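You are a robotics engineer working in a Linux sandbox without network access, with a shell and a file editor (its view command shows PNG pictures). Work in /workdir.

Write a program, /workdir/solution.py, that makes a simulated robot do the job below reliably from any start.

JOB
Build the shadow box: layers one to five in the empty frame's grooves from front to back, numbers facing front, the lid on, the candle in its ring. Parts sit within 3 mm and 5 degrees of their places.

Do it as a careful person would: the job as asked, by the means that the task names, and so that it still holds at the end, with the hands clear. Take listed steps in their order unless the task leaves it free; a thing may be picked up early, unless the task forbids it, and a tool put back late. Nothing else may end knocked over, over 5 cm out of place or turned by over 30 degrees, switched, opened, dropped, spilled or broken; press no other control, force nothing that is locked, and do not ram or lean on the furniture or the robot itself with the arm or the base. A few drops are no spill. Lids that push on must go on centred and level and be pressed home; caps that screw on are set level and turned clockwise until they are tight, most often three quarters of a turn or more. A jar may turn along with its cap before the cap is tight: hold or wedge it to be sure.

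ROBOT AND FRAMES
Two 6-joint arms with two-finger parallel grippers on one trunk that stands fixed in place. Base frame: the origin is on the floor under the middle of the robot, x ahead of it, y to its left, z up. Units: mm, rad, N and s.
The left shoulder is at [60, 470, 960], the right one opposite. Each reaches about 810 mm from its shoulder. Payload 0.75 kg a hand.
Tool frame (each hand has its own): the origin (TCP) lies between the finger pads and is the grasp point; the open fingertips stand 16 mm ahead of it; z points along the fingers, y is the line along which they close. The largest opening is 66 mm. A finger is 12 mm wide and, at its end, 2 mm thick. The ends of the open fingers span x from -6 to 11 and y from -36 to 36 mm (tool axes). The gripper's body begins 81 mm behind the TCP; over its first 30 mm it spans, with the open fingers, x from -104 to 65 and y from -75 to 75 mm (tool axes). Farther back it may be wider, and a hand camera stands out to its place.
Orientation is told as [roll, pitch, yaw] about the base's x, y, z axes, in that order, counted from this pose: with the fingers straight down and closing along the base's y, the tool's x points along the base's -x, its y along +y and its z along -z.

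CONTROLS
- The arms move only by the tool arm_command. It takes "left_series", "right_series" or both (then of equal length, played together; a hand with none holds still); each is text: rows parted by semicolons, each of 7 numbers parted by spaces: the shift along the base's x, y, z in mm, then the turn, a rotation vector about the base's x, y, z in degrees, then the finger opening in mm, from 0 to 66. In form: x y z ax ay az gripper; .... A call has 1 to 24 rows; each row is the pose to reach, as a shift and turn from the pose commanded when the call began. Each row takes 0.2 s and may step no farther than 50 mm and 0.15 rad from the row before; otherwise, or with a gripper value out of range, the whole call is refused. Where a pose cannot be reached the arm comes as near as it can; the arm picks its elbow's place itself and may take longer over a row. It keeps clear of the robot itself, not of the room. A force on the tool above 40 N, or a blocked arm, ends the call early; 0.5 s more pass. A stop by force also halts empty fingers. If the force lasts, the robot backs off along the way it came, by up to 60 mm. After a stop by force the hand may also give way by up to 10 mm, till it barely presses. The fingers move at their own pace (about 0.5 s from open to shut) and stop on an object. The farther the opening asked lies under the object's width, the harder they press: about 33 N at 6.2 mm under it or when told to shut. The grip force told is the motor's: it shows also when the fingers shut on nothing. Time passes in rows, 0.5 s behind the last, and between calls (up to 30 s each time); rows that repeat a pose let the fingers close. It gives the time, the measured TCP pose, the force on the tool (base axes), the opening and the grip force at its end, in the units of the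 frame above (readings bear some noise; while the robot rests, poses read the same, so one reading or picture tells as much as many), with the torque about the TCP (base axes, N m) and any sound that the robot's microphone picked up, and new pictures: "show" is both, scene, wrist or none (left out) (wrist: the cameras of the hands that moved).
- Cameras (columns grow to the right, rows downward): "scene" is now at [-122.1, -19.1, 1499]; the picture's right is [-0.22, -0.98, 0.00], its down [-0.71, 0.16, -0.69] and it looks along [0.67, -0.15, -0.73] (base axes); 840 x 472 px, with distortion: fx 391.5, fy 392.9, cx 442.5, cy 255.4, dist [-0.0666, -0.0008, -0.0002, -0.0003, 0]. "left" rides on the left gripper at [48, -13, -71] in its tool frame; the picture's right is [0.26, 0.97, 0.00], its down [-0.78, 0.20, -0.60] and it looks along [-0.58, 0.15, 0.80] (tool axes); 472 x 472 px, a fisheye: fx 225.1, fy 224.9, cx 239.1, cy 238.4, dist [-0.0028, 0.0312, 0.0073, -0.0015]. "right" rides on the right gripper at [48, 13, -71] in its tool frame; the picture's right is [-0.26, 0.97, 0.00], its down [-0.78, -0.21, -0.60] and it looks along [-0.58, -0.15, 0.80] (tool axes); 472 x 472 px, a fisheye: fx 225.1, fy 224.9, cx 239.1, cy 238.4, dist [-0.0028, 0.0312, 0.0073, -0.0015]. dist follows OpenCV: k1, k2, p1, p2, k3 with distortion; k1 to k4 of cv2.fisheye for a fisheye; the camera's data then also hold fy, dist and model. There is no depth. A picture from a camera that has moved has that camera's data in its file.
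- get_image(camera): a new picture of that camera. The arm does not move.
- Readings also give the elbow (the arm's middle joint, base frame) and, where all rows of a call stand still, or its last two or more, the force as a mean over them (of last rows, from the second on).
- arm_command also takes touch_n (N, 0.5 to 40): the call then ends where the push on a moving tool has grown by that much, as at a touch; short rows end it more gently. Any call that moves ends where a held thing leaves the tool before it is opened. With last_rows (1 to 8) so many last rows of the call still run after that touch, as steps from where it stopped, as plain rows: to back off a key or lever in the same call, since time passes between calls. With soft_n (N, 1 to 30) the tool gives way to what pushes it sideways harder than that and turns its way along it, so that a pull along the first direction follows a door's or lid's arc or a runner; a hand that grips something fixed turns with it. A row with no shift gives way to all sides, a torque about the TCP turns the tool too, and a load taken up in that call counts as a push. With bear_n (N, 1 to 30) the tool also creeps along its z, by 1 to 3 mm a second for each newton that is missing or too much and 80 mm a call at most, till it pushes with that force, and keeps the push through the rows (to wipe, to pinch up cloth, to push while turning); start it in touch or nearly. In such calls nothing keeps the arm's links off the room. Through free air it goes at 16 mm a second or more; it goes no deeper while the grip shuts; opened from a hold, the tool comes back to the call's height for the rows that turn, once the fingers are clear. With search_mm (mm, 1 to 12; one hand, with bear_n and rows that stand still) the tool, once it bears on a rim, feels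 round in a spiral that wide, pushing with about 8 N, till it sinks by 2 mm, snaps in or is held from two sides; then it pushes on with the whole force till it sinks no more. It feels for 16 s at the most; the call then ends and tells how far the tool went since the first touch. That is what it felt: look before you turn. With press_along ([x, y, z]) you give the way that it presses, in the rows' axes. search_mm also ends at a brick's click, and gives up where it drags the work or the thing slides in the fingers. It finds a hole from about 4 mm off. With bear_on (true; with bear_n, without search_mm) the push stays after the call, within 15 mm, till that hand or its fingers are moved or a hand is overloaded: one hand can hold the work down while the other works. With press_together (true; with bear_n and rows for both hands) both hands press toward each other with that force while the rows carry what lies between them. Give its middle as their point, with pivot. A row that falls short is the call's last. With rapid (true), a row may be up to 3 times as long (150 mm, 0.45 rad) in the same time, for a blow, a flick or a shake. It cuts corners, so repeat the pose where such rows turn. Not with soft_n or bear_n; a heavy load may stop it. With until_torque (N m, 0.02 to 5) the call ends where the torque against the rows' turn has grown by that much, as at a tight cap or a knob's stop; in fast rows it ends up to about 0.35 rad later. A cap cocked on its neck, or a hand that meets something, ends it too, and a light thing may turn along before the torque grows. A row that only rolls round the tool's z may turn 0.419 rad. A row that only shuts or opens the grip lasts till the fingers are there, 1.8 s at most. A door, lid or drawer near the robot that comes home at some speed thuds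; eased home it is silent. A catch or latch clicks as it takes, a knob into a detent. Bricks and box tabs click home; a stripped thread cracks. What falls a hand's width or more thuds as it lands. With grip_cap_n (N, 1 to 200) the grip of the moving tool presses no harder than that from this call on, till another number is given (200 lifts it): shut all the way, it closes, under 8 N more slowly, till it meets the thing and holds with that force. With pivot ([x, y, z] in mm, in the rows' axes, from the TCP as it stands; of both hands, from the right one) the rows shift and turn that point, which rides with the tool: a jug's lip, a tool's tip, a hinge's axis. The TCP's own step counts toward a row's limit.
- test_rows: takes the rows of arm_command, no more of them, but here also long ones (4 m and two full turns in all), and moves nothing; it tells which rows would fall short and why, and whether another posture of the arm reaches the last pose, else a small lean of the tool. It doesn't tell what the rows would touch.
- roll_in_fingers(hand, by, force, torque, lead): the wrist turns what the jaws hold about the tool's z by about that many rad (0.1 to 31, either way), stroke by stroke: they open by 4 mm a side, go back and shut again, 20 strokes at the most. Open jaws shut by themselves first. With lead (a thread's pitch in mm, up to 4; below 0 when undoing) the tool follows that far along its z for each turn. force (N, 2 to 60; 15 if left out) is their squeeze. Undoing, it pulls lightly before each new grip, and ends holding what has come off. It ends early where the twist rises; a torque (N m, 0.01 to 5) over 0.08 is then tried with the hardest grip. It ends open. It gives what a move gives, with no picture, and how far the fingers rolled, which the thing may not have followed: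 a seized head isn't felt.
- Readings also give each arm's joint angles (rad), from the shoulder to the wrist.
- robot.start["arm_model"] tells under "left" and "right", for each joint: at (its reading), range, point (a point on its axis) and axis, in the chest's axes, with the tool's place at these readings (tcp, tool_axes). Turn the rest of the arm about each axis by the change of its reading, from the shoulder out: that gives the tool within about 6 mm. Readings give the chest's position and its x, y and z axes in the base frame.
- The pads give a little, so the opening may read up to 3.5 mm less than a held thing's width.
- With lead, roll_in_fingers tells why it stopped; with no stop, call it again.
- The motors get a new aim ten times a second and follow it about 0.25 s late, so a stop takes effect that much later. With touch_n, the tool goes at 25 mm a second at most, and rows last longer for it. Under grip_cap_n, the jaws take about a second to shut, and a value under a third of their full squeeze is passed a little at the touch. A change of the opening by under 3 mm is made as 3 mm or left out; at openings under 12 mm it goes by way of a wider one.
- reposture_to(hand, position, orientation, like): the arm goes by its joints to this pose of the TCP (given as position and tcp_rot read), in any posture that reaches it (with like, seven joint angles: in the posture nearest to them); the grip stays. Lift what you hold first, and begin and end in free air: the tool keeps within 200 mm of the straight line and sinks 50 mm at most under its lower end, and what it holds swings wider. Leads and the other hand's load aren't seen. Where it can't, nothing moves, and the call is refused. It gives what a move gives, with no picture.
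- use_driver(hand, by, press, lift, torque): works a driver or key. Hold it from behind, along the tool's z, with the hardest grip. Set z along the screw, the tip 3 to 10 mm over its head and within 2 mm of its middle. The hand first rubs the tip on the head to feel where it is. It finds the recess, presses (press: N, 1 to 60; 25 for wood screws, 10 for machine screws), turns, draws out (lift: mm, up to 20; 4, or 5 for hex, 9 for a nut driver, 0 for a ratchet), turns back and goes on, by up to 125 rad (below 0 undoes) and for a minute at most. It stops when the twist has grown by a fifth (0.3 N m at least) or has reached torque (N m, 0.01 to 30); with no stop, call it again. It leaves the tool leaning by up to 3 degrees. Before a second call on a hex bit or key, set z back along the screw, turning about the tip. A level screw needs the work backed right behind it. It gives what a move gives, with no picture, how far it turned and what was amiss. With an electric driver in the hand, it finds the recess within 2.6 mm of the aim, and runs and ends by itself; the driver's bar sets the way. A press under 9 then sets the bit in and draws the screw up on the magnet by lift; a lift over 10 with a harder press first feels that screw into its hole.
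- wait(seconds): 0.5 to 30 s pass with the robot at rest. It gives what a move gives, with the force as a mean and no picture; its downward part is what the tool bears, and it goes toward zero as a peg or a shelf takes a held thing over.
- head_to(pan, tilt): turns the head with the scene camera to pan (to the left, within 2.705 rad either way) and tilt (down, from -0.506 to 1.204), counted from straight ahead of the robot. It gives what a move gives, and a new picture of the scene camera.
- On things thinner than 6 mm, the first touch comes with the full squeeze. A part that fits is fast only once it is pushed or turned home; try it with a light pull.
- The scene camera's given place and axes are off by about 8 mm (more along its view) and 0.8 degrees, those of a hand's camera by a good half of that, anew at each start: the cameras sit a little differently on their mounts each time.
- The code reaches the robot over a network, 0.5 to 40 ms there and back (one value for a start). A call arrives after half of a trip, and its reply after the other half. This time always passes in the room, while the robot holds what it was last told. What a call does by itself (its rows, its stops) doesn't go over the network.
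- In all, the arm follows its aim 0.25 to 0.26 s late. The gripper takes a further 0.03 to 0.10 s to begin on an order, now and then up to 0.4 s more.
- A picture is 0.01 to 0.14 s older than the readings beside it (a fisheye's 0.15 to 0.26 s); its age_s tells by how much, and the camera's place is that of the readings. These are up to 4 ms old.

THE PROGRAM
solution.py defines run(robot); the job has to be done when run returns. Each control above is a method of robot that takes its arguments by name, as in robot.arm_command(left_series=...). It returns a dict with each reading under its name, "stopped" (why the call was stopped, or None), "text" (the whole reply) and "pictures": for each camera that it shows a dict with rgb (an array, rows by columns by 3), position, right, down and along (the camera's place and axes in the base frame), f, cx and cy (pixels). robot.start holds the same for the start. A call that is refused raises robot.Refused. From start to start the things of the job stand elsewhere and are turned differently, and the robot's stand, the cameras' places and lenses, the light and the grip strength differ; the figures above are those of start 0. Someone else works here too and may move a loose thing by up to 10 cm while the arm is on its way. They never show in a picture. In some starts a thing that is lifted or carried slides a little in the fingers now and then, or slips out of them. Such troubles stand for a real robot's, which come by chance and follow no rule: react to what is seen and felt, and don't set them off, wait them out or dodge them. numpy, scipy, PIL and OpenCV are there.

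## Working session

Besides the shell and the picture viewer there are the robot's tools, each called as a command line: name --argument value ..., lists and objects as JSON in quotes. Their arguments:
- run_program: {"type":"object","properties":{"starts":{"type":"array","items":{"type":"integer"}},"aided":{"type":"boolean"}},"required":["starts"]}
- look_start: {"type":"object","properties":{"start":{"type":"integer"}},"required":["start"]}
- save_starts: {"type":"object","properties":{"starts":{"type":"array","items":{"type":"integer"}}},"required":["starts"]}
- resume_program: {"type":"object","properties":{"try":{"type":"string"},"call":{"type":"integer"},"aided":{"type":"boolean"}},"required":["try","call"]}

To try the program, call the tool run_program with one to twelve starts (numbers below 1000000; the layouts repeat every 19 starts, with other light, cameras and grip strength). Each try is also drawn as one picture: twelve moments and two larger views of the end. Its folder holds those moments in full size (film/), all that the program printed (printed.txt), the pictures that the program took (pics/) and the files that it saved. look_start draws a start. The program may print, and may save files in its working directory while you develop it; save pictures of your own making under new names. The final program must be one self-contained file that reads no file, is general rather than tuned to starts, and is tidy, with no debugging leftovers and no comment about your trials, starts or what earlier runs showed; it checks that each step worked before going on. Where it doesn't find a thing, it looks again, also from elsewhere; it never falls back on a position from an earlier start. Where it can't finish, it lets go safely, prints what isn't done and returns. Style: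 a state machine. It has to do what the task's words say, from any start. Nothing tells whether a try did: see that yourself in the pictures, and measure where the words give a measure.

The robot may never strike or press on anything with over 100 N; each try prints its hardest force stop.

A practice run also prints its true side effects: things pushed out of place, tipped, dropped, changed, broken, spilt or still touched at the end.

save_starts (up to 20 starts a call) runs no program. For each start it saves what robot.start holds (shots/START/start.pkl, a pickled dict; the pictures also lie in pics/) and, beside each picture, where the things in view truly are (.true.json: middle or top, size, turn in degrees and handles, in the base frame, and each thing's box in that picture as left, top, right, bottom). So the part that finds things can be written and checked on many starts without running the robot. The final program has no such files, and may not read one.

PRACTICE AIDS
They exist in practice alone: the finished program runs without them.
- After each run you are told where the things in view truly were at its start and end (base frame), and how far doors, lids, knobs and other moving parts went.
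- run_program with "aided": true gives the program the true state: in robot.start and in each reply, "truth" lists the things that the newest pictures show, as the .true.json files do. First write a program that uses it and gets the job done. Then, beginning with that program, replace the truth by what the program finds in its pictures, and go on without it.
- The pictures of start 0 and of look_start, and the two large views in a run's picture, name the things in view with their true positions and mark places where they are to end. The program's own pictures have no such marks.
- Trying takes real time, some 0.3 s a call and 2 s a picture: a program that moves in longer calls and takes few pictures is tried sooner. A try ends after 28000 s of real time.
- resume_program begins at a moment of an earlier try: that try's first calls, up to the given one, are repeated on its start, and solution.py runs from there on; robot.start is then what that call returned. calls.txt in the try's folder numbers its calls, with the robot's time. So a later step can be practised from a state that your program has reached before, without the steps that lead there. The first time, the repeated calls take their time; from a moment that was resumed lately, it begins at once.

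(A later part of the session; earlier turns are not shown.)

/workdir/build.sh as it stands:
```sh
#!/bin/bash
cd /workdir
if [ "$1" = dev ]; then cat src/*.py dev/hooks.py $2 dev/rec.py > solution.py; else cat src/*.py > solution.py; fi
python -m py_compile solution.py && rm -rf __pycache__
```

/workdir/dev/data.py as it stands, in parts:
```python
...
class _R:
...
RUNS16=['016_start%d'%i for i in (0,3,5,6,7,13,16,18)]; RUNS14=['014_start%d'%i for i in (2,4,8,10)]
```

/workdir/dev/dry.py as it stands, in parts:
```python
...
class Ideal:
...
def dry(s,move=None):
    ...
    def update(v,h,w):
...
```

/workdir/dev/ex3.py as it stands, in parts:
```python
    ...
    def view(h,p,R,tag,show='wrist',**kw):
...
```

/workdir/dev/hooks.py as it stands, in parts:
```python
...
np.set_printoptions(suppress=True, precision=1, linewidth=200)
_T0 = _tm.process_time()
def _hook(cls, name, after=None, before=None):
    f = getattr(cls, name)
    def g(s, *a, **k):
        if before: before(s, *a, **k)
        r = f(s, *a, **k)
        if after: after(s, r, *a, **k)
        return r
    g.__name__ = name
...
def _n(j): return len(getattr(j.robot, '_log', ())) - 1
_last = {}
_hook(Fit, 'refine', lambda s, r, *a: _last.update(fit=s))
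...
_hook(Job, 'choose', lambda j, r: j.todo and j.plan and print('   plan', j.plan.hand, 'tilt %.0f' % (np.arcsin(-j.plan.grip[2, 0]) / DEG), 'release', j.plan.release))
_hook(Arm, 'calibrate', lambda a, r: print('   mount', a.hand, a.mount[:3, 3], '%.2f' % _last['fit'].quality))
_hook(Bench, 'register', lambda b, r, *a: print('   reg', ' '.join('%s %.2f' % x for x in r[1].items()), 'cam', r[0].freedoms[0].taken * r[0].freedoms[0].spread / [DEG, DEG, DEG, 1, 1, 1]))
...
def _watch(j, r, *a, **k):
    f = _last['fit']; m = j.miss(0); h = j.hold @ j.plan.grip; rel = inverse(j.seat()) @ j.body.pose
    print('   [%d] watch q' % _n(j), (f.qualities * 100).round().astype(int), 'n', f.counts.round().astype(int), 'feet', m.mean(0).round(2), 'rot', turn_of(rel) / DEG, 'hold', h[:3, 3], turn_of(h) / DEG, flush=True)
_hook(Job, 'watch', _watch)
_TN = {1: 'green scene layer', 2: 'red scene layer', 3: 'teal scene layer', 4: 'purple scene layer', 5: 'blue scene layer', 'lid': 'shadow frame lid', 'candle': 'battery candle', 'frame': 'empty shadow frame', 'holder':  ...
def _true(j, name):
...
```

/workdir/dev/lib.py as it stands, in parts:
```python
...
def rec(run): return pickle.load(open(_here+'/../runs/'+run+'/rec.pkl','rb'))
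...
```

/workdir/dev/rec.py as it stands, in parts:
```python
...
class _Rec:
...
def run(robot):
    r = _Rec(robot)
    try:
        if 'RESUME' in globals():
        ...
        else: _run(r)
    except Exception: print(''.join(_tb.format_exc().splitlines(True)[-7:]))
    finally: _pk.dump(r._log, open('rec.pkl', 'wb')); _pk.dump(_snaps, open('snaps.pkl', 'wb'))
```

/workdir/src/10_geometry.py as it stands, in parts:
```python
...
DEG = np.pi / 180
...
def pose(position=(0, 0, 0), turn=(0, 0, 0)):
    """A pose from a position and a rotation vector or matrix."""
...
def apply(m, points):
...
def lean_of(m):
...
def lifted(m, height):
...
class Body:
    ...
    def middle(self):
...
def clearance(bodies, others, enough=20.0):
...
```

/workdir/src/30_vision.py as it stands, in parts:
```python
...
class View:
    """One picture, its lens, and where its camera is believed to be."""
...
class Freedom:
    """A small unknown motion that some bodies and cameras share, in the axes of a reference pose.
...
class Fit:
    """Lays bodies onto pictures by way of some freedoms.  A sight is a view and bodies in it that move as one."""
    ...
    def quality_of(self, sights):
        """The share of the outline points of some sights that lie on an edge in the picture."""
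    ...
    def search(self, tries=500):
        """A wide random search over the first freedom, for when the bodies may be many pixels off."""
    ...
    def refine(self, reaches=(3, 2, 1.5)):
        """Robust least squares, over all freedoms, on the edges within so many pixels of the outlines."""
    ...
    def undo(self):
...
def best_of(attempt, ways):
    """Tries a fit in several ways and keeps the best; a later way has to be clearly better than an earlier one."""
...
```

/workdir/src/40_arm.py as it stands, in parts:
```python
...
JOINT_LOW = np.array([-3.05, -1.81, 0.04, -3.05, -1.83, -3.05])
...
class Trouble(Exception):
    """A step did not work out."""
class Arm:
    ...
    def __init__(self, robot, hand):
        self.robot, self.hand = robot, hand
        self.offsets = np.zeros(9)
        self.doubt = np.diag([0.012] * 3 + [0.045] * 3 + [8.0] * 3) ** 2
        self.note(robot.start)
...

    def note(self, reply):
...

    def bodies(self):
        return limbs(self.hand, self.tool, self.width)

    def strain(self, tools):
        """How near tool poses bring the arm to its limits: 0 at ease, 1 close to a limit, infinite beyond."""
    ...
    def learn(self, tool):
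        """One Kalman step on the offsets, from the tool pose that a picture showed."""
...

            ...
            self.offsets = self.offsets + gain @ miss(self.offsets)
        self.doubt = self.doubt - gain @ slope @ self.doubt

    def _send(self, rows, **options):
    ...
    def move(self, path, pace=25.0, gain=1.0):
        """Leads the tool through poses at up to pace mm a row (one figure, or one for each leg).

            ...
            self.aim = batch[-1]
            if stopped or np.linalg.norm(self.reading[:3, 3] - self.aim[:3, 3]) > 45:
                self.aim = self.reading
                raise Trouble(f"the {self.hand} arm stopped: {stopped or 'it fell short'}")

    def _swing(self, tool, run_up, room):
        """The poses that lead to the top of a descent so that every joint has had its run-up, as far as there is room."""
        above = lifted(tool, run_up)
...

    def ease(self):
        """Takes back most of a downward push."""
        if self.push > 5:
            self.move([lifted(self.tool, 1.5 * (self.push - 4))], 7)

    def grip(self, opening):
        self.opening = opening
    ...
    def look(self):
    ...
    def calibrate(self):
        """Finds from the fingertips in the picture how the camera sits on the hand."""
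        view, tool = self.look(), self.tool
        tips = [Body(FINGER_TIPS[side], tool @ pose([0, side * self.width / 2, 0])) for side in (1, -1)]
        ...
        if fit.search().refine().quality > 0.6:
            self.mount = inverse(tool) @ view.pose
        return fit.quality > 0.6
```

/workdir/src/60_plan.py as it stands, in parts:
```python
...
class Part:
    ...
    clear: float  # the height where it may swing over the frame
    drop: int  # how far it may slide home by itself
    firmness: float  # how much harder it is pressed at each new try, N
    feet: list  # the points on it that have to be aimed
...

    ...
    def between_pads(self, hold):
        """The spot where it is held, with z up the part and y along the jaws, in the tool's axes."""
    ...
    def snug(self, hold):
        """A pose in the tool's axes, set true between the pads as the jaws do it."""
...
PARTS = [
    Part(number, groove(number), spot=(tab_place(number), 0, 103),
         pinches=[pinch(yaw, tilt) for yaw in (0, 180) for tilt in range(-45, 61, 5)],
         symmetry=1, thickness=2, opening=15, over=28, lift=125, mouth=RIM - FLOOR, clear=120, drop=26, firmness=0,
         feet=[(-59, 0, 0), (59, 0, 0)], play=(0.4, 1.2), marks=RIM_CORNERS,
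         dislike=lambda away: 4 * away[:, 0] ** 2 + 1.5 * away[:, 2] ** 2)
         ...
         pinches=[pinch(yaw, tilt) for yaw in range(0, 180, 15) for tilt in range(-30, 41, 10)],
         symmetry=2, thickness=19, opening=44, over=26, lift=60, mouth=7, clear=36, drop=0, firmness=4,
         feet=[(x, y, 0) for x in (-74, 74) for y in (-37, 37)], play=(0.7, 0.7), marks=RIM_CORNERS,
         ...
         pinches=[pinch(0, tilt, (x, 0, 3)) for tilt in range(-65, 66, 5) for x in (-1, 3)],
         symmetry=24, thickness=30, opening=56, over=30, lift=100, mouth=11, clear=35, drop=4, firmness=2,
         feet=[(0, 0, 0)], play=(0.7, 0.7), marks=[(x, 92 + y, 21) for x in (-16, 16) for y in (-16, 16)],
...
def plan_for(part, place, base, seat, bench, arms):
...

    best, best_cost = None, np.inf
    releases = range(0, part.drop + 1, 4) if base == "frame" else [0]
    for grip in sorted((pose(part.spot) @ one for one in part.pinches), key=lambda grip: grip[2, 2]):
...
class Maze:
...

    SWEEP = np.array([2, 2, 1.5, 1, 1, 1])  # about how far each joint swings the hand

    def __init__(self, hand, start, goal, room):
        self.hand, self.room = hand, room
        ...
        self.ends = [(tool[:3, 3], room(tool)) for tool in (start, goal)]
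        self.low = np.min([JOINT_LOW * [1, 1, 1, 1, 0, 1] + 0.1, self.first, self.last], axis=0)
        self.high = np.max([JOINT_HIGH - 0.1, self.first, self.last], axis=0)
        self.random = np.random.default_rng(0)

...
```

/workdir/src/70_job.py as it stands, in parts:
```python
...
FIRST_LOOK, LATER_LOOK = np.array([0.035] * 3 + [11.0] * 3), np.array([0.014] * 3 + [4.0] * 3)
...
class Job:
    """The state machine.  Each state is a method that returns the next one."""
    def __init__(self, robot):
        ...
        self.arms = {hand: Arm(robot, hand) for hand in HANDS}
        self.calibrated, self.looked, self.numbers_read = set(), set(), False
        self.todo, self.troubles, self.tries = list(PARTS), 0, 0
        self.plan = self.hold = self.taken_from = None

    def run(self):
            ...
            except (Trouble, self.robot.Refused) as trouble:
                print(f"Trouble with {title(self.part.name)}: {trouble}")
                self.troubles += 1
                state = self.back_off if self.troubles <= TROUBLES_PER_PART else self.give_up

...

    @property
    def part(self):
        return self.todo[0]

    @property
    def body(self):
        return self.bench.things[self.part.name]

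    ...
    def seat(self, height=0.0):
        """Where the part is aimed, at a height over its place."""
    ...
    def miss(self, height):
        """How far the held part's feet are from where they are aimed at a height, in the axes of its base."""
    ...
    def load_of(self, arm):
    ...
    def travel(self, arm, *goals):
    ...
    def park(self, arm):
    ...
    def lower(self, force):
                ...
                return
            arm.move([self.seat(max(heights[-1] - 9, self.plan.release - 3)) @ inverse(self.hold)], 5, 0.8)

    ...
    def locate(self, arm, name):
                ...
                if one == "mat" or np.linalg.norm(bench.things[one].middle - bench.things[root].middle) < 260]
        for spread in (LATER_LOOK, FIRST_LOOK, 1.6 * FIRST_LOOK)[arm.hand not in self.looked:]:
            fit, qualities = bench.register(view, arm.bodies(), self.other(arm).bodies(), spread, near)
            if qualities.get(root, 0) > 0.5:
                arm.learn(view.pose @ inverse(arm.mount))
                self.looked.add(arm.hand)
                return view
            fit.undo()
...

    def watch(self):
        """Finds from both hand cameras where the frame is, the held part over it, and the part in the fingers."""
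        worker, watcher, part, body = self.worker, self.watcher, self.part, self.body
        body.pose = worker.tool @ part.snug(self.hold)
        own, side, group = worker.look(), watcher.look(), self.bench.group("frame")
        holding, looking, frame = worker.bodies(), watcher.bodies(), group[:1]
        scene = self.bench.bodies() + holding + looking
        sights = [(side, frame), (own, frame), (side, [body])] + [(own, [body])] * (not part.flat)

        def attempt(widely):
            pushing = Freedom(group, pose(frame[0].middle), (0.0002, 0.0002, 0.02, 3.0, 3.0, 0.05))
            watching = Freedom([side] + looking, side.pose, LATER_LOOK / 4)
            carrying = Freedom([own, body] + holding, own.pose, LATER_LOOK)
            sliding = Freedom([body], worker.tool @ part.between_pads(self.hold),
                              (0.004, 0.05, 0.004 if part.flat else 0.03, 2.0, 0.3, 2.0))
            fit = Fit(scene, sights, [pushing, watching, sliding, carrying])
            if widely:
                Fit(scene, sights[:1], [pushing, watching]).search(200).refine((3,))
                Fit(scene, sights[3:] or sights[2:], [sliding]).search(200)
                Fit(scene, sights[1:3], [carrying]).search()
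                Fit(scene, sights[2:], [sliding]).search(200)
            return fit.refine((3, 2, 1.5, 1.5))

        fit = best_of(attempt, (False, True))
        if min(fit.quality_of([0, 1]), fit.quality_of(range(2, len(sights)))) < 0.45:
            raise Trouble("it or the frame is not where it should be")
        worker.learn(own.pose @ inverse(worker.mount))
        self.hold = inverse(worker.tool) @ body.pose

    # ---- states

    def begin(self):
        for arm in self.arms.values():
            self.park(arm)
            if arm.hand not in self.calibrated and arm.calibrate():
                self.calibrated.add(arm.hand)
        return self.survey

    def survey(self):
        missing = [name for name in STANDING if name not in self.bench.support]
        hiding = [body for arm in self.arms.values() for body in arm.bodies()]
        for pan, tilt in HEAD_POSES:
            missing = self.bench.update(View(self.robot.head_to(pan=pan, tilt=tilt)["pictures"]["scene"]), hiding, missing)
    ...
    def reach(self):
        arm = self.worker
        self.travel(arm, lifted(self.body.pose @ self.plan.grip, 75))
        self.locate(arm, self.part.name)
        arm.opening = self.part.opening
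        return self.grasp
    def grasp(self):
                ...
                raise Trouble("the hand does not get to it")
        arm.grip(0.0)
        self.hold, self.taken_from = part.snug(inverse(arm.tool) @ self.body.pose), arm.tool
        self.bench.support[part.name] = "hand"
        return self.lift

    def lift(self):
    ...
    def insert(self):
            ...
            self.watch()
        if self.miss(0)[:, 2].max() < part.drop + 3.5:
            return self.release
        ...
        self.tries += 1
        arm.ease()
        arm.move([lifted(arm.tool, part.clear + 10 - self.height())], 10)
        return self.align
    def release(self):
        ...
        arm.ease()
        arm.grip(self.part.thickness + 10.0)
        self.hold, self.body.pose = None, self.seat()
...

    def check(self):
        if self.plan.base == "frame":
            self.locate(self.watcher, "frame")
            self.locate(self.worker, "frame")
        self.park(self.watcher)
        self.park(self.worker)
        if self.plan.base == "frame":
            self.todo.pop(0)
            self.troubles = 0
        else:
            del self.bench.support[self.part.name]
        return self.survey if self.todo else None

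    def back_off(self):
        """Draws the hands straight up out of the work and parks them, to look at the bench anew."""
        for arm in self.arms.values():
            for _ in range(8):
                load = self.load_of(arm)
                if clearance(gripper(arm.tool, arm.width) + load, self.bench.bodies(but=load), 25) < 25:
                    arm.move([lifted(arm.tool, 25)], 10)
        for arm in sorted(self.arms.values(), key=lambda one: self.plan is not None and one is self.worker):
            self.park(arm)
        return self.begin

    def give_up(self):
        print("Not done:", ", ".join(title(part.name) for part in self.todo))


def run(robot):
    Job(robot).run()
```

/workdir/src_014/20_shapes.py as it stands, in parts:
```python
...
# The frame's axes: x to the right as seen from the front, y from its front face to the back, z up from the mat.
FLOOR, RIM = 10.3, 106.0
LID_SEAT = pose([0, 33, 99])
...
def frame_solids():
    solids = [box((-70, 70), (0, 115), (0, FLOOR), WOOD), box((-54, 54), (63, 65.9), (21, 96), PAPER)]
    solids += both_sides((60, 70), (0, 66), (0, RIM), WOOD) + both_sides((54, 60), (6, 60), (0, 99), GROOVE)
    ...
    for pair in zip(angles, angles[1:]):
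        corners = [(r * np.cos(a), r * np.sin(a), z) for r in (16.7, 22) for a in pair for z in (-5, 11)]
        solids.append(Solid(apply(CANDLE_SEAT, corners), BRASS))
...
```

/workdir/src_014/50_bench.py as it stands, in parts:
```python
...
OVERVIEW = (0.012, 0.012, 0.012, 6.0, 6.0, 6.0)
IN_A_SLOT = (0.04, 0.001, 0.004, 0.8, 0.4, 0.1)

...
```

```bash
cd /workdir && cp -r src src_016b && cat dev/data.py dev/t28.py dev/t29.py dev/show.py dev/replay.py dev/lib.py | head -220; ls runs | tail -20; df -h /workdir | tail -1; du -sh runs
```

```text
"""dataset of hand pictures with fitted states, from snapshots"""
from lib import *
import lib
class _R:
    def __init__(s,st): s.start=st
def cases(run,states=None):
    R=rec(run); sn=pickle.load(open(f'{lib._here}/../runs/{run}/snaps.pkl','rb')); done=set()
    for s in sn:
        if states and s['state'] not in states: continue
        for h in HANDS:
            k=s['call']
            while k>0 and not (R[k][0]=='get_image' and R[k][1]['camera']==h):
                if R[k][0]=='arm_command' and any(x.endswith('series') and (x.startswith(h) or s['job']['hold'] is not None) for x in R[k][1]): k=0
                k-=1
            if k<=8 or k in done or s['call']-k>2: continue
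            done.add(k); j=Job(_R(R[0][2])); j.bench.things={n:Body(SHAPES[n],p.copy()) for n,p in s['things'].items()}; j.bench.support=dict(s['bench']['support'])
            for g,a in j.arms.items(): vars(a).update(s['arms'][g])
            a=j.arms[h]; v=View(R[k][2]['pictures'][h]); v.pose=a.tool@a.mount
            j.hold=s['job']['hold']; j.todo=[p for p in PARTS if p.name in s['todo']]
            if s['plan']: j.plan=Plan.__new__(Plan); vars(j.plan).update({'base':'frame',**s['plan']})
            yield dict(run=run,call=k,state=s['state'],job=j,arm=a,view=v,truth={t['name']:t for t in R[k][2].get('truth') or []})
RUNS16=['016_start%d'%i for i in (0,3,5,6,7,13,16,18)]; RUNS14=['014_start%d'%i for i in (2,4,8,10)]
"""quality of right and wrong fits"""
from data import *
import sys,collections
rng=np.random.default_rng(1); S=collections.defaultdict(list)
runs=(RUNS16+RUNS14)[int(sys.argv[1])::2]
for run in runs:
  for i,c in enumerate(cases(run,('grasp','lift','back_off','post_watcher'))):
    j,v,a=c['job'],c['view'],c['arm']
    if c['state']=='back_off' and j.hold is not None: continue
    name=j.part.name; b=j.bench
    if b.support.get(name)=='hand':
        if name in LAYERS: b.support[name]='holder'
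        else: del b.support[name]
    root=b.members(name)[0]; keep={n:t.pose.copy() for n,t in b.things.items()}; vp=v.pose.copy()
    near=[o for o in b.standing() if o=='mat' or np.linalg.norm(b.things[o].middle-b.things[root].middle)<260]
    if root=='holder' and c['state']!='back_off' and i%3: continue
    for wrong in (0,1,1):
        for n in keep: b.things[n].pose=keep[n].copy()
        v.pose=vp.copy(); m=b.things[root].middle; ang=rng.uniform(0,6.3); d=rng.uniform(12,70)
        if wrong:
            M=pose(m+[d*np.cos(ang),d*np.sin(ang),0],UP*rng.normal(0,.1))@pose(-m)
            for t in b.group(root): t.pose=M@t.pose
        fit,q=b.register(v,a.bodies(),j.other(a).bodies(),LATER_LOOK,near)
        err=np.linalg.norm(apply(inverse(v.pose),b.things[name].middle)-apply(inverse(vp),Body(SHAPES[name],keep[name]).middle))
        S[root,'right' if err<3 or not wrong else 'wrong'].append((q.get(root,0),q.get(name,0),err,run,c['call']))
pickle.dump(dict(S),open('/tmp/S%s.pkl'%sys.argv[1],'wb'))
import pickle,numpy as np
A,B=[pickle.load(open('/tmp/S%d.pkl'%i,'rb')) for i in (0,1)]
for k in sorted(set(A)|set(B)):
    x=sorted(A.get(k,[])+B.get(k,[]),reverse=k[1]=='wrong'); print(k,len(x),' '.join('%.2f/%.2f(%.0f)'%e[:3] for e in x[:9]),'median %.2f'%x[len(x)//2][0], x[0][3:])
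"""show.py RUN:call ... : replays and draws the last fit after each call, compactly"""
import sys,io,contextlib
from replay import *
ims=[]
for a in sys.argv[1:]:
    run,call=a.split(':'); buf=io.StringIO()
    import subprocess
    with contextlib.redirect_stdout(buf): job,out,fits=play(run,[int(call)],s=1.5)
    print(a,'\n'.join(l[:170] for l in buf.getvalue().splitlines()[-2:]))
    ims+=out.get(int(call),[])
sheet(ims,min(len(ims),3 if len(ims)!=4 else 2))
"""python replay.py RUN [own] calls... : replays a run offline and draws the last fit after each listed call"""
import sys
from lib import *
import lib
class End(BaseException): pass
class Fake:
    class Refused(Exception): pass
    def __init__(s,run,last=None): s._all=rec(run); s.start=s._all[0][2]; s._log=[s._all[0]]; s.last=last; s.k=0
    def __getattr__(s,name):
        def call(**kw):
            s.k+=1
            if s.k>=len(s._all) or (s.last and s.k>s.last): raise End()
            n,k,r=s._all[s.k]
            if n!=name: print('DIVERGED',s.k,n,name); raise End()
            s._log.append(s._all[s.k])
            if isinstance(r,str): raise s.Refused(r)
            return r
        return call
def load(run,own):
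    g={}
    if own: exec(open(f'{lib._here}/../runs/{run}/solution.py').read().split('# ---- dev only: records')[0],g)
    else:
        g=lib.__dict__
        if '_hook' not in g: exec(open(lib._here+'/hooks.py').read(),g)
    return g
def draw(g,fit,s=2,gamma=.8):
    ims={}
    for v,bs in fit.sights: ims[v]=overlay(v,fit.scene,bs,s,gamma,ims.get(v))
    return list(ims.values())
def play(run,calls=(),own=False,s=2,last=None):
    g=load(run,own); r=Fake(run,last or (max(calls) if calls else None)); out={}; fits={}
    def after(f,res,*a,**k):
        if r.k in calls: out[r.k]=draw(g,f,s); fits[r.k]=f
    keep=g['Fit'].refine,g['Fit'].redo
    g['_hook'](g['Fit'],'refine',after); g['_hook'](g['Fit'],'redo',after); job=g['Job'](r)
    sf=f'{lib._here}/../runs/{run}/snaps.pkl'
    if calls and os.path.exists(sf):
        sn=[x for x in pickle.load(open(sf,'rb')) if x['call']<min(calls)]; sn=[x for x in sn if x['call']==sn[-1]['call']][0]
        r.k=sn['call']; r._log=r._all[:r.k+1]; g['_once'](job,g['_restore'](job,sn))
    try: job.run()
    except End: pass
    except g['Trouble'] as e: print('TROUBLE',e)
    g['Fit'].refine,g['Fit'].redo=keep
    if not os.path.exists(sf): pickle.dump(g['_snaps'],open(sf,'wb'))
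    return job,out,fits
if __name__=='__main__':
    own='own' in sys.argv; calls=[int(a) for a in sys.argv[2:] if a.isdigit()]
    job,out,_=play(sys.argv[1],calls,own)
    ims=[i for k in calls for i in out.get(k,[])]
    if ims: sheet(ims,min(2,len(ims)))
import glob,pickle,os,json
_here=os.path.dirname(os.path.abspath(__file__))
for _f in sorted(glob.glob(_here+'/../src/*.py')): exec(compile(open(_f).read(),_f,'exec'))
from scipy.optimize import least_squares
R0=np.diag([-1.,1,-1])
def readpose(r,h): return pose(r[h+'_position'],Rotation.from_euler('xyz',r[h+'_tcp_rot']).as_matrix()@R0)
def pics(run,cam):
    out=[];last={}
    for tag,r in pickle.load(open(_here+'/../runs/'+run+'/log.pkl','rb')):
        last={**last,**r}
        if cam in (r.get('pictures') or {}): out.append((tag,r['pictures'][cam],last))
    return out
def start(s): return pickle.load(open(f'{_here}/../shots/{s}/start.pkl','rb'))
def truth(s):
    th={}
    for c in ['scene','left','right']:
        for t in json.load(open(f'{_here}/../shots/{s}/pics/000_{c}.true.json'))['things']: th[t['name']]=t
    return th
def overlay(view,scene,bodies,s=3,gamma=.8,im=None,reach=1.5):
    if im is None: im=cv2.resize((255*(np.clip(view.rgb,0,255)/255)**gamma).astype(np.uint8)[...,::-1],None,fx=s,fy=s,interpolation=cv2.INTER_CUBIC)
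    o=Outline(view,scene,bodies)
    if len(o.points)==0: return im
    off,w=o.measure(reach)
    for a,ww,e in zip(o.pixels,w,off):
        cv2.circle(im,tuple(np.round(((a+.5)*s-.5)*16).astype(int)),int(5*s),(255,255,255) if ww<.1 else (0,255,0) if abs(e)<.5 else (0,0,255),-1,cv2.LINE_AA,4)
    return im
def ortho(view,M,o,ux,uy,w,h,s,gamma=1):
    a,b=np.meshgrid((np.arange(int(w*s))+.5)/s,(np.arange(int(h*s))+.5)/s)
    P=np.array(o,float)+a[...,None]*np.array(ux,float)+b[...,None]*np.array(uy,float)
    return (255*(np.clip(view.sample(view.project(apply(M,P))),0,255)/255)**gamma).astype(np.uint8)[...,::-1].copy()
def rule(im,s,x0,y0,st=10):
    h,w=im.shape[:2]
    for x in np.arange(np.ceil(x0/st)*st,x0+w/s,st):
        u=int((x-x0)*s); cv2.line(im,(u,0),(u,8),(0,255,255)); cv2.line(im,(u,h-8),(u,h),(0,255,255)); cv2.putText(im,'%d'%x,(u+2,20),0,.4,(0,255,255))
    for y in np.arange(np.floor(y0/st)*st,y0-h/s,-st):
        v=int((y0-y)*s); cv2.line(im,(0,v),(8,v),(0,255,255));cv2.line(im,(w-8,v),(w,v),(0,255,255)); cv2.putText(im,'%d'%y,(10,v+4),0,.4,(0,255,255))
    return im
def sheet(ims,cols,name='a'):
    H=max(i.shape[0] for i in ims);W=max(i.shape[1] for i in ims)
    ims=[cv2.copyMakeBorder(np.ascontiguousarray(i),0,H-i.shape[0],0,W-i.shape[1],0) for i in ims]
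    while len(ims)%cols: ims.append(ims[0]*0)
    cv2.imwrite(f'{_here}/../v/{name}.png',np.vstack([np.hstack(ims[i:i+cols]) for i in range(0,len(ims),cols)]))
def bundle(views,mk,par,free,groups=None,iters=(3,2,1.5,1.5),spread=(.05,.05,.05,8,8,8),pw=.1):
    """mk(par,i)->(scene,bodies). Each sample is tied to its edge by a linear model in the parameters (matched by nearest edge)."""
    par=dict(par); groups=groups or list(range(len(views))); G=max(groups)+1; nf=len(free); spread=np.array(spread)
    tot=np.zeros((G,6))
    def E(bs): return np.concatenate([apply(b.pose,b.shape.edges[:,:2]) for b in bs])
    for R in iters:
        A=np.zeros((nf+6*G,nf+6*G)); rows=[]
        for i,v in enumerate(views):
            sc,bs=mk(par,i); o=Outline(v,sc,bs)
            if len(o.points)<5: continue
            off,w=o.measure(v,R); E0=E(bs); V0=E0.reshape(-1,3); J=np.zeros((len(off),nf+6*G))
            from scipy.spatial import cKDTree
            for k,n in enumerate(free):
                q=dict(par); q[n]+=.01; E1=E(mk(q,i)[1]); E1=np.concatenate([E1,E1[:,::-1]])
                d,j=cKDTree(E1.reshape(-1,6)).query(E0.reshape(-1,6)); E1=np.where((d<.1)[:,None,None],E1[j],E0)
                P=E1[o.edge,0]+(E1[o.edge,1]-E1[o.edge,0])*o.share[:,None]
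                J[:,k]=((v.project(P)-o.pixels)*o.normals).sum(1)/.01
            keep=v.pose.copy()
            for k in range(6):
                x=np.zeros(6); x[k]=1e-3*spread[k]; v.pose=keep@pose(x[3:],x[:3]); J[:,nf+6*groups[i]+k]=((v.project(o.points)-o.pixels)*o.normals).sum(1)/1e-3
            v.pose=keep; rows.append((J,off,w))
        J,off,w=[np.concatenate(a) for a in zip(*rows)]; x=np.zeros(nf+6*G); pr=np.r_[[pw]*nf,np.ones(6*G)]; x0=np.r_[np.zeros(nf),(tot/spread).ravel()]
        for s in R*np.array([1,.6,.4,.3,.25,.25]):
            m=off-J@x; t=w/(1+(m/s)**2)**1.5/.36
            x=np.linalg.solve(J.T@(J*t[:,None])+np.diag(pr),J.T@(t*off)-pr*x0)
        for k,n in enumerate(free): par[n]+=float(np.clip(x[k],-2,2))
        tw=x[nf:].reshape(G,6)*spread; tot+=tw
        for i,v in enumerate(views): v.pose=v.pose@pose(tw[groups[i],3:],tw[groups[i],:3])
        print(R,len(off),np.mean((abs(m)<.8)*np.minimum(2*w,1)).round(2),np.median(abs(m[w>.3])).round(3),{k:round(par[k],2) for k in free},flush=True)
    return par,tot
def rec(run): return pickle.load(open(_here+'/../runs/'+run+'/rec.pkl','rb'))
def recpics(run,cam): return [r['pictures'][cam] for n,k,r in rec(run) if not isinstance(r,str) and cam in (r.get('pictures') or {})]
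def bgr(v): return np.clip(v.rgb,0,255).astype(np.uint8)[...,::-1].copy()
np.set_printoptions(suppress=True,precision=2,linewidth=160)
008_start9
009_start9
010_start9
011_start9
012_start9
013_start10
013_start2
014_start10
014_start2
014_start4
014_start8
015_start8
016_start0
016_start13
016_start16
016_start18
016_start3
016_start5
016_start6
016_start7
/dev/vda        252G  4.3G   77G   6% /
2.8G	runs
```

```bash
cd /workdir && python - <<'E'
import re
def sub(f, a, b, n=1):
    s=open(f).read(); assert s.count(a)>=1, (f,a); 
    if n==1: assert s.count(a)==1, (f,a,s.count(a))
    open(f,'w').write(s.replace(a,b))
f='src/20_shapes.py'
sub(f,'FLOOR, RIM = 10.3, 106.0','BASE, FLOOR, RIM = 10.3, 12.0, 106.0')
sub(f,'(0, 115), (0, FLOOR), WOOD)','(0, 115), (0, BASE), WOOD)',2)
sub(f,'for z in (-5, 11)]','for z in (-6.7, 9.3)]')
f='src/40_arm.py'
sub(f,'''    def ease(self):
        """Takes back most of a downward push."""
        if self.push > 5:
            self.move([lifted(self.tool, 1.5 * (self.push - 4))], 7)

''','')
sub(f,'''        self.offsets = np.zeros(9)
''','''        self.offsets, self.calibrated, self.located = np.zeros(9), False, False
''')
sub(f,'''        self.doubt = self.doubt - gain @ slope @ self.doubt
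''','''        self.doubt, self.located = self.doubt - gain @ slope @ self.doubt, True
''')
sub(f,'''        """Finds from the fingertips in the picture how the camera sits on the hand."""
''','''        """Finds from the fingertips in the picture how the camera sits on the hand, if that is not known yet."""
        if self.calibrated or self.opening < 66:
            return
''')
sub(f,'''            self.mount = inverse(tool) @ view.pose
        return fit.quality > 0.6
''','''            self.mount, self.calibrated = inverse(tool) @ view.pose, True
''')
f='src/50_bench.py'
sub(f,'''IN_A_SLOT =''','''PASS_MARKS = {"mat": 0.45, "sample": 0.5, "frame": 0.5, "lid": 0.75, "candle": 0.5, "holder": 0.42}
IN_A_SLOT =''')
f='src/60_plan.py'
sub(f,'''    drop: int  # how far it may slide home by itself
''','''    releases: list  # the heights at which it may be let go
''')
sub(f,'mouth=RIM - FLOOR, clear=120, drop=26, firmness=0,','mouth=RIM - FLOOR, clear=118,\n         releases=[5, 9, 13, 17, 21, 25], firmness=0,')
sub(f,'drop=0, firmness=4','releases=[0], firmness=4')
sub(f,'mouth=11, clear=35, drop=4, firmness=2','mouth=9.3, clear=34, releases=[3], firmness=2')
sub(f,'releases = range(0, part.drop + 1, 4) if base == "frame" else [0]','releases = part.releases if base == "frame" else [0]')
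sub(f,'''        self.low = np.min([JOINT_LOW * [1, 1, 1, 1, 0, 1] + 0.1, self.first, self.last], axis=0)
''','''        self.low = np.min([np.maximum(JOINT_LOW + 0.1, self.BENT), self.first, self.last], axis=0)
''')
sub(f,'''each joint swings the hand
''','''each joint swings the hand
    BENT = np.array([-np.inf, -np.inf, 0.7, -np.inf, 0.1, -np.inf])  # keeps the elbow and the wrist from going straight
''')
f='src/70_job.py'
sub(f,'''        self.calibrated, self.looked, self.numbers_read = set(), set(), False
        self.todo, self.troubles, self.tries = list(PARTS), 0, 0
''','''        self.todo, self.troubles, self.tries, self.numbers_read = list(PARTS), 0, 0, False
''')
sub(f,'self.plan.release - 3)','self.plan.release - 2.5)')
sub(f,'[arm.hand not in self.looked:]','[not arm.located:]')
sub(f,'''                self.looked.add(arm.hand)
''','')
sub(f,'if qualities.get(root, 0) > 0.5:','if qualities.get(root, 0) > PASS_MARKS[root]:')
sub(f,'''            if arm.hand not in self.calibrated and arm.calibrate():
                self.calibrated.add(arm.hand)
''','''            arm.calibrate()
''')
sub(f,'''        self.travel(arm, lifted(self.body.pose @ self.plan.grip, 75))
''','''        self.travel(arm, lifted(self.body.pose @ self.plan.grip, 75))
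        arm.calibrate()
''')
sub(f,'< part.drop + 3.5:','< max(part.releases) + 3.5:')
sub(f,'''        arm.ease()
        arm.move([lifted(arm.tool, part.clear + 10''','''        arm.move([lifted(arm.tool, part.clear + 10''')
sub(f,'''        arm.ease()
        arm.grip(self.part.thickness''','''        arm.grip(self.part.thickness''')
s=open(f).read()
a=s.index('    def watch(self):'); b=s.index('    # ---- states')
s=s[:a]+'''    def watch(self):
        """Finds from both hand cameras where the frame is, and where the part is, in the fingers or let go."""
        worker, watcher, part, body = self.worker, self.watcher, self.part, self.body
        load = self.load_of(worker)
        if load:
            body.pose = worker.tool @ part.snug(self.hold)
            play = worker.tool @ part.between_pads(self.hold), (0.004, 0.05, 0.004 if part.flat else 0.03, 2.0, 0.3, 2.0)
        else:
            play = body.pose, (0.01, 0.01, 0.01, 1.0, 1.0, 4.0)
        own, side, group = worker.look(), watcher.look(), self.bench.group("frame")
        holding, looking, frame = worker.bodies(), watcher.bodies(), group[:1]
        scene = self.bench.bodies() + holding + looking
        sights = [(side, frame), (own, frame), (side, [body])] + [(own, [body])] * (not part.flat)

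        def attempt(widely):
            pushing = Freedom(group, pose(frame[0].middle), (0.0002, 0.0002, 0.02, 3.0, 3.0, 0.05))
            watching = Freedom([side] + looking, side.pose, LATER_LOOK / 4)
            carrying = Freedom([own] + load + holding, own.pose, LATER_LOOK)
            sliding = Freedom([body], *play)
            fit = Fit(scene, sights, [pushing, watching, sliding, carrying])
            if widely:
                Fit(scene, sights[:1], [pushing, watching]).search(200).refine((3,))
                Fit(scene, sights[3:] if load and sights[3:] else sights[2:3], [sliding]).search(200)
                Fit(scene, sights[1:3], [carrying]).search()
                Fit(scene, sights[2:], [sliding]).search(200)
            return fit.refine((3, 2, 1.5, 1.5))

        fit = best_of(attempt, (False, True))
        if min(fit.quality_of([0, 1]), fit.quality_of(range(2, len(sights)))) < 0.45:
            fit.undo()
            raise Trouble("it or the frame is not where it should be")
        worker.learn(own.pose @ inverse(worker.mount))
        if load:
            self.hold = inverse(worker.tool) @ body.pose

'''+s[b:]
a=s.index('    def check(self):')
s=s[:a]+'''    def check(self):
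        if self.plan.base == "frame":
            self.watch()
            shift = inverse(self.seat()) @ self.body.pose
            if np.linalg.norm(self.body.middle - Body(self.body.shape, self.seat()).middle) > 3 or lean_of(shift) > 4 * DEG:
                raise Trouble("it does not sit in its place")
            self.body.pose, self.troubles = self.seat(), 0
            self.todo.pop(0)
        else:
            del self.bench.support[self.part.name]
        return self.withdraw

    def withdraw(self):
        self.park(self.watcher)
        self.park(self.worker)
        return self.survey if self.todo else None

    def back_off(self):
        """Draws the hands straight up out of the work and parks them, to look at the bench anew."""
        if self.hold is not None and self.worker.empty:
            self.hold = None
            del self.bench.support[self.part.name]
        for arm in self.arms.values():
            for _ in range(6):
                load, higher = self.load_of(arm), lifted(arm.tool, 25)
                gap = clearance(gripper(arm.tool, arm.width) + load, self.bench.bodies(but=load))
                if gap < 15 and arm.strain(higher) < np.inf:
                    arm.move([higher], 10)
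        for arm in sorted(self.arms.values(), key=lambda one: self.plan is not None and one is self.worker):
            self.park(arm)
        return self.begin

    def give_up(self):
        print("Not done:", ", ".join(title(part.name) for part in self.todo))


def run(robot):
    Job(robot).run()
'''
open(f,'w').write(s)
sub(f,'''        arm.grip(0.0)
''','''        arm.grip(0.0)
        if arm.empty:
            arm.grip(part.opening)
            raise Trouble("the fingers shut on nothing")
''')
sub(f,'''                print(f"Trouble with {title(self.part.name)}: {trouble}")
''','''                print(f"Trouble with {title(self.part.name) if self.todo else 'the way back'}: {trouble}")
''')
sub(f,'''    def survey(self):
''','''    def survey(self):
        if not self.todo:
            return None
''')
sub(f,'''        return self.survey if self.todo else None
''','''        return self.survey
''')
f='src/40_arm.py'
sub(f,'''    def bodies(self):
''','''    @property
    def empty(self):
        """Whether fingers that were told to shut have nothing between them."""
        return self.width < 0.1

    def bodies(self):
''')
sub(f,'''            if stopped or np.linalg.norm(self.reading[:3, 3] - self.aim[:3, 3]) > 45:
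                self.aim = self.reading
                raise Trouble(f"the {self.hand} arm stopped: {stopped or 'it fell short'}")
''','''            if stopped or np.linalg.norm(self.reading[:3, 3] - self.aim[:3, 3]) > 45:
                self.aim = self.reading
                raise Trouble(f"the {self.hand} arm stopped: {stopped or 'it fell short'}")
            if self.opening == 0 and self.empty:
                raise Trouble("it has slipped out of the fingers")
''')
f='dev/hooks.py'
sub(f,"_T0 = _tm.process_time()\n","""_T0 = _tm.process_time()
import builtins as _bi
_LOG = None
def print(*a, **k):
    k.pop('flush', None)
    if _LOG is None or str(a[0]).startswith(('Trouble', 'Not done', 'REFUSED', 'END')): _bi.print(*a, **k)
    if _LOG is not None: _bi.print(*a, **k, file=_LOG, flush=True)
""")
sub(f,"_hook(Arm, 'calibrate', lambda a, r: print('   mount', a.hand, a.mount[:3, 3], '%.2f' % _last['fit'].quality))","_hook(Arm, 'calibrate', lambda a, r: _last.pop('cal') or print('   mount', a.hand, a.mount[:3, 3], '%.2f' % _last['fit'].quality), lambda a: _last.update(cal=a.calibrated or a.opening < 66))")
sub(f,"h = j.hold @ j.plan.grip;","h = (j.hold if j.hold is not None else inverse(j.plan.grip)) @ j.plan.grip;")
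sub(f,"m = j.miss(0);","m = (apply(j.body.pose, j.part.feet) - apply(j.seat(), j.part.feet)) @ j.bench.things['frame'].pose[:3, :3];")
f='dev/rec.py'
sub(f,"    r = _Rec(robot)\n","    global _LOG\n    r = _Rec(robot); _LOG = open('log.txt', 'w')\n")
sub(f,"except Exception: print(''.join","except Exception: print('END', ''.join")
sub(f,"    finally: _pk.dump","    finally: print('END', len(r._log), 'calls'); _pk.dump")
E
grep -n "drop\b\|\.ease\|looked" src/*.py dev/dry.py dev/hooks.py; cat dev/dry.py; ./build.sh dev
```

```text
src/10_geometry.py:68:    """A convex piece of one colour.  Its edges are looked for in pictures if it is traced."""
src/20_shapes.py:72:    """One finger, with y counted from its pad.  Only the edges of its tip are looked for."""
"""dry.py starts... : the job without vision on an ideal robot"""
from lib import *
import lib,sys,time
from t11 import truebodies
class Ideal:
    class Refused(Exception): pass
    def __init__(s,st): s.start=st; s.r=dict(st); s.rows=0
    def arm_command(s,**kw):
        for h in HANDS:
            if h+'_series' in kw:
                rows=np.array([x.split() for x in kw[h+'_series'].split(';')],float); s.rows+=len(rows); x=rows[-1]; T=readpose(s.r,h)
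                T=pose(T[:3,3]+x[:3],(pose(turn=x[3:6]*DEG)@T)[:3,:3])
                s.r[h+'_position']=T[:3,3]; s.r[h+'_tcp_rot']=Rotation.from_matrix(T[:3,:3]@R0).as_euler('xyz'); s.r[h+'_contact_force']=[0,0,0]; s.r[h+'_grip_width']=max(x[6],s.held.get(h,0) if x[6]==0 else 0)
        return {**s.r,'stopped':None}
    def head_to(s,**k): return s.start
    def get_image(s,**k): return s.start
def dry(s,move=None):
    r=Ideal(start(s)); r.held={}; j=Job(r); T=truebodies(s); out=[]
    if move: move(T)
    def update(v,h,w):
        if not j.bench.things: j.bench.things=T; j.bench.support={k:'holder' for k in LAYERS}
        return []
    j.bench.update=update; j.bench.face_layers=lambda *a:None; j.locate=lambda *a:None; j.watch=lambda:j.load_of(j.worker)
    for a in j.arms.values(): a.calibrate=lambda:True
    ch=j.choose; ca=j.post_watcher
    def choose():
        t=time.time(); n=ch(); p=j.plan; r.held={p.hand:j.part.thickness-1.5}; out.append('%s:%s%.0f/%d(%.0fs)'%(j.part.name,p.hand[0],np.arcsin(-p.grip[2,0])/DEG,p.release,time.time()-t)); return n
    def carry():
        n=ca(); e=apply(inverse(T['frame'].pose),(j.watcher.tool@j.watcher.mount)[:3,3])-apply(inverse(T['frame'].pose),j.seat(j.part.mouth)[:3,3]); out.append('[az%.0f el%.0f d%.0f]'%(np.arctan2(e[0],-e[1])/DEG,np.arcsin(unit(e)[2])/DEG,np.linalg.norm(e))); return n
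    j.choose=choose; j.post_watcher=carry
    t=time.time(); j.run(); print(s,'yaw %.0f'%(yaw_of(T['frame'].pose)/DEG),'LEFT %d'%len(j.todo) if j.todo else 'ok','%.0fs'%(time.time()-t),'rows',r.rows,' '.join(out),flush=True)
if __name__=='__main__':
    for s in map(int,sys.argv[1:]): dry(s)
```

```bash
cd /workdir && python - <<'E'
f='src/70_job.py'
s=open(f).read()
s=s.replace('''            self.hold = None
            del self.bench.support[self.part.name]
        for arm''','''            self.hold = None
            self.worker.grip(self.part.thickness + 10.0)
            del self.bench.support[self.part.name]
        for arm''')
open(f,'w').write(s)
f='dev/dry.py'
s=open(f).read()
s=s.replace("j.watch=lambda:j.load_of(j.worker)","j.watch=lambda:j.load_of(j.worker)").replace("lambda:True","lambda:None")
open(f,'w').write(s)
E
./build.sh dev && cd dev && export OMP_NUM_THREADS=1 && (python dry.py 0 3 13 & python dry.py 6 16 18; wait) 2>&1 | cut -c1-260; ls | head -80 | tr '\n' ' '
```

```text
6 yaw -89 ok 19s rows 2341 1:l-35/9(0s) [az-12 el46 d199] 2:l-35/17(0s) [az169 el43 d211] 3:r-20/5(1s) [az-11 el34 d246] 4:r-25/5(1s) [az-11 el43 d211] 5:r-15/5(1s) [az-10 el42 d216] lid:r-10/0(1s) [az-41 el43 d204] candle:r15/3(3s) [az-131 el33 d295]
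0 yaw -64 ok 21s rows 2232 1:l40/9(0s) [az15 el46 d200] 2:l45/21(0s) [az25 el58 d206] 3:r-30/5(1s) [az-36 el34 d206] 4:r45/17(0s) [az-25 el43 d211] 5:r-25/5(1s) [az-24 el42 d215] lid:r-0/0(0s) [az-136 el33 d243] candle:r10/3(6s) [az-136 el44 d246]
3 yaw 133 ok 17s rows 2472 1:r-35/9(0s) [az7 el25 d234] 2:r-40/5(0s) [az7 el25 d239] 3:r-20/5(0s) [az-3 el24 d245] 4:r-30/5(1s) [az16 el33 d211] 5:r-15/5(1s) [az7 el33 d216] lid:r-0/0(0s) [az27 el33 d203] candle:r15/3(3s) [az137 el43 d296]
13 yaw -89 ok 19s rows 2476 1:l-30/9(0s) [az-1 el36 d197] 2:l-35/17(0s) [az-1 el45 d203] 3:r-25/5(0s) [az-11 el34 d246] 4:r40/5(0s) [az-11 el24 d210] 5:r-25/5(0s) [az-10 el23 d215] lid:r-0/0(0s) [az-41 el33 d243] candle:r10/3(6s) [az-111 el34 d245]
16 yaw -90 ok 40s rows 2592 1:l-0/9(1s) [az0 el25 d234] 2:l5/9(1s) [az-0 el25 d239] 3:l15/13(1s) [az20 el44 d207] 4:l-15/13(1s) [az19 el43 d211] 5:l-20/13(1s) [az-0 el23 d255] lid:r20/0(1s) [az-120 el33 d203] candle:r5/0(15s) candle:l45/3(8s) [az90 el56 d247]
18 yaw -171 ok 18s rows 2562 1:r-40/9(0s) [az-10 el46 d239] 2:r-35/5(0s) [az-9 el45 d243] 3:r-25/5(0s) [az1 el44 d247] 4:r-30/5(0s) [az-18 el24 d209] 5:r20/5(1s) [az1 el23 d215] lid:r-10/0(0s) [az-29 el33 d203] candle:r15/3(3s) [az81 el43 d296]
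Ms.pkl Ms2.pkl ba.py base.py cmds.py data.py dry.py ex1.py ex2.py ex3.py ex4.py ex5.py ex6.py fit0.py geo.py hooks.py lib.py moves.py rec.py replay.py show.py t1.py t10.py t11.py t12.py t13.py t14.py t15.py t16.py t17.py t18.py t19.py t2.py t20.py t21.py t22.py t23.py t24.py t25.py t26.py t27.py t28.py t29.py t3.py t4.py t5.py t6.py t7.py t8.py t9.py x1.py 
```

```bash
cd /workdir/dev && export OMP_NUM_THREADS=1 && cat > t30.py <<'E'
"""survey on recorded head pictures"""
from data import *
import sys,time
exec(open('hooks.py').read().split("_last = {}")[0].replace("def print","def _p"))
TN={'lid':'shadow frame lid','candle':'battery candle','frame':'empty shadow frame','holder':'slotted layer holder'}
for run in (RUNS16+RUNS14)[int(sys.argv[1])::2]:
    R=rec(run); k=[i for i,x in enumerate(R) if x[0]=='head_to'][0]; j=Job(lib._R(R[0][2]) if hasattr(lib,'_R') else type('R',(),{'start':R[0][2]})())
    for a in j.arms.values(): a.note(R[k][2])
    hid=[b for a in j.arms.values() for b in a.bodies()]; v=View(R[k][2]['pictures']['scene']); t=time.time()
    miss=j.bench.update(v,hid,STANDING); tr={x['name']:x for x in R[k][2].get('truth') or []}
    q=j.bench.register(v,[],hid,OVERVIEW,j.bench.standing())[1]
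    print(run,miss,'%.0fs'%(time.time()-t),' '.join('%s %.0f'%(n,np.linalg.norm(j.bench.things[n].middle[:2]-tr[m]['centre'][:2])) for n,m in TN.items() if m in tr and n in j.bench.things),' '.join('%s %.2f'%x for x in q.items()),flush=True)
E
(python t30.py 0 & python t30.py 1; wait) 2>&1 | cut -c1-250
```

```text
016_start0 [] 8s lid 10 candle 11 frame 8 mat 0.96 sample 0.81 frame 0.89 lid 0.92 candle 0.75 holder 0.81 1 0.82 2 0.57 3 0.93 4 0.74 5 0.87
016_start3 [] 10s lid 20 candle 20 frame 21 mat 0.95 sample 0.84 frame 0.90 lid 0.99 candle 0.99 holder 0.71 1 0.65 2 0.58 3 0.93 4 0.54 5 0.91
016_start5 [] 9s lid 12 candle 14 frame 14 holder 14 mat 0.99 sample 0.76 frame 0.91 lid 1.00 candle 1.00 holder 0.80 1 0.85 2 0.61 3 0.89
016_start6 [] 9s lid 17 candle 18 frame 17 mat 0.97 sample 0.82 frame 0.81 lid 0.98 candle 0.99 holder 0.78 1 0.82 2 0.63 3 0.91
016_start7 [] 8s lid 16 candle 19 frame 17 mat 0.97 sample 0.78 frame 0.82 lid 0.97 candle 0.99 holder 0.83 1 0.79 2 0.66 3 0.93 5 0.93
016_start13 [] 9s lid 12 candle 11 frame 11 mat 0.97 sample 0.76 frame 0.81 lid 0.94 candle 0.99 holder 0.83 1 0.89 2 0.66 3 0.93
016_start16 [] 8s lid 13 candle 15 frame 12 holder 12 mat 0.98 sample 0.77 frame 0.90 lid 0.99 candle 0.99 holder 0.84 1 0.86 2 0.67 3 0.95 4 0.55 5 0.93
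016_start18 [] 8s lid 3 candle 4 frame 4 mat 0.98 sample 0.82 frame 0.80 lid 0.93 candle 0.99 holder 0.75 1 0.60 2 0.59 3 0.92 4 0.50
014_start2 [] 8s lid 20 candle 20 frame 18 holder 15 mat 0.96 sample 0.77 frame 0.91 lid 1.00 candle 1.00 holder 0.72 1 0.55 2 0.73 3 0.93 4 0.57
014_start4 [] 9s lid 19 candle 19 frame 19 holder 19 mat 0.97 sample 0.78 frame 0.97 lid 0.94 candle 1.00 holder 0.80 1 0.89 2 0.57 3 0.88 4 0.63 5 0.89
014_start8 [] 8s lid 3 candle 3 frame 0 holder 3 mat 0.97 sample 0.75 frame 0.84 lid 0.99 candle 0.99 holder 0.79 1 0.65 2 0.68 3 0.94 4 0.65
014_start10 [] 9s lid 7 candle 8 frame 8 mat 0.98 sample 0.85 frame 0.89 lid 0.95 candle 0.99 holder 0.81 1 0.76 2 0.62 3 0.94 5 0.90
```

```bash
cd /workdir && ./build.sh dev && sed -n '/    def check/,$p' src/70_job.py
```

```text
    def check(self):
        if self.plan.base == "frame":
            self.watch()
            shift = inverse(self.seat()) @ self.body.pose
            if np.linalg.norm(self.body.middle - Body(self.body.shape, self.seat()).middle) > 3 or lean_of(shift) > 4 * DEG:
                raise Trouble("it does not sit in its place")
            self.body.pose, self.troubles = self.seat(), 0
            self.todo.pop(0)
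        else:
            del self.bench.support[self.part.name]
        return self.withdraw

    def withdraw(self):
        self.park(self.watcher)
        self.park(self.worker)
        return self.survey

    def back_off(self):
        """Draws the hands straight up out of the work and parks them, to look at the bench anew."""
        if self.hold is not None and self.worker.empty:
            self.hold = None
            self.worker.grip(self.part.thickness + 10.0)
            del self.bench.support[self.part.name]
        for arm in self.arms.values():
            for _ in range(6):
                load, higher = self.load_of(arm), lifted(arm.tool, 25)
                gap = clearance(gripper(arm.tool, arm.width) + load, self.bench.bodies(but=load))
                if gap < 15 and arm.strain(higher) < np.inf:
                    arm.move([higher], 10)
        for arm in sorted(self.arms.values(), key=lambda one: self.plan is not None and one is self.worker):
            self.park(arm)
        return self.begin

    def give_up(self):
        print("Not done:", ", ".join(title(part.name) for part in self.todo))


def run(robot):
    Job(robot).run()
```

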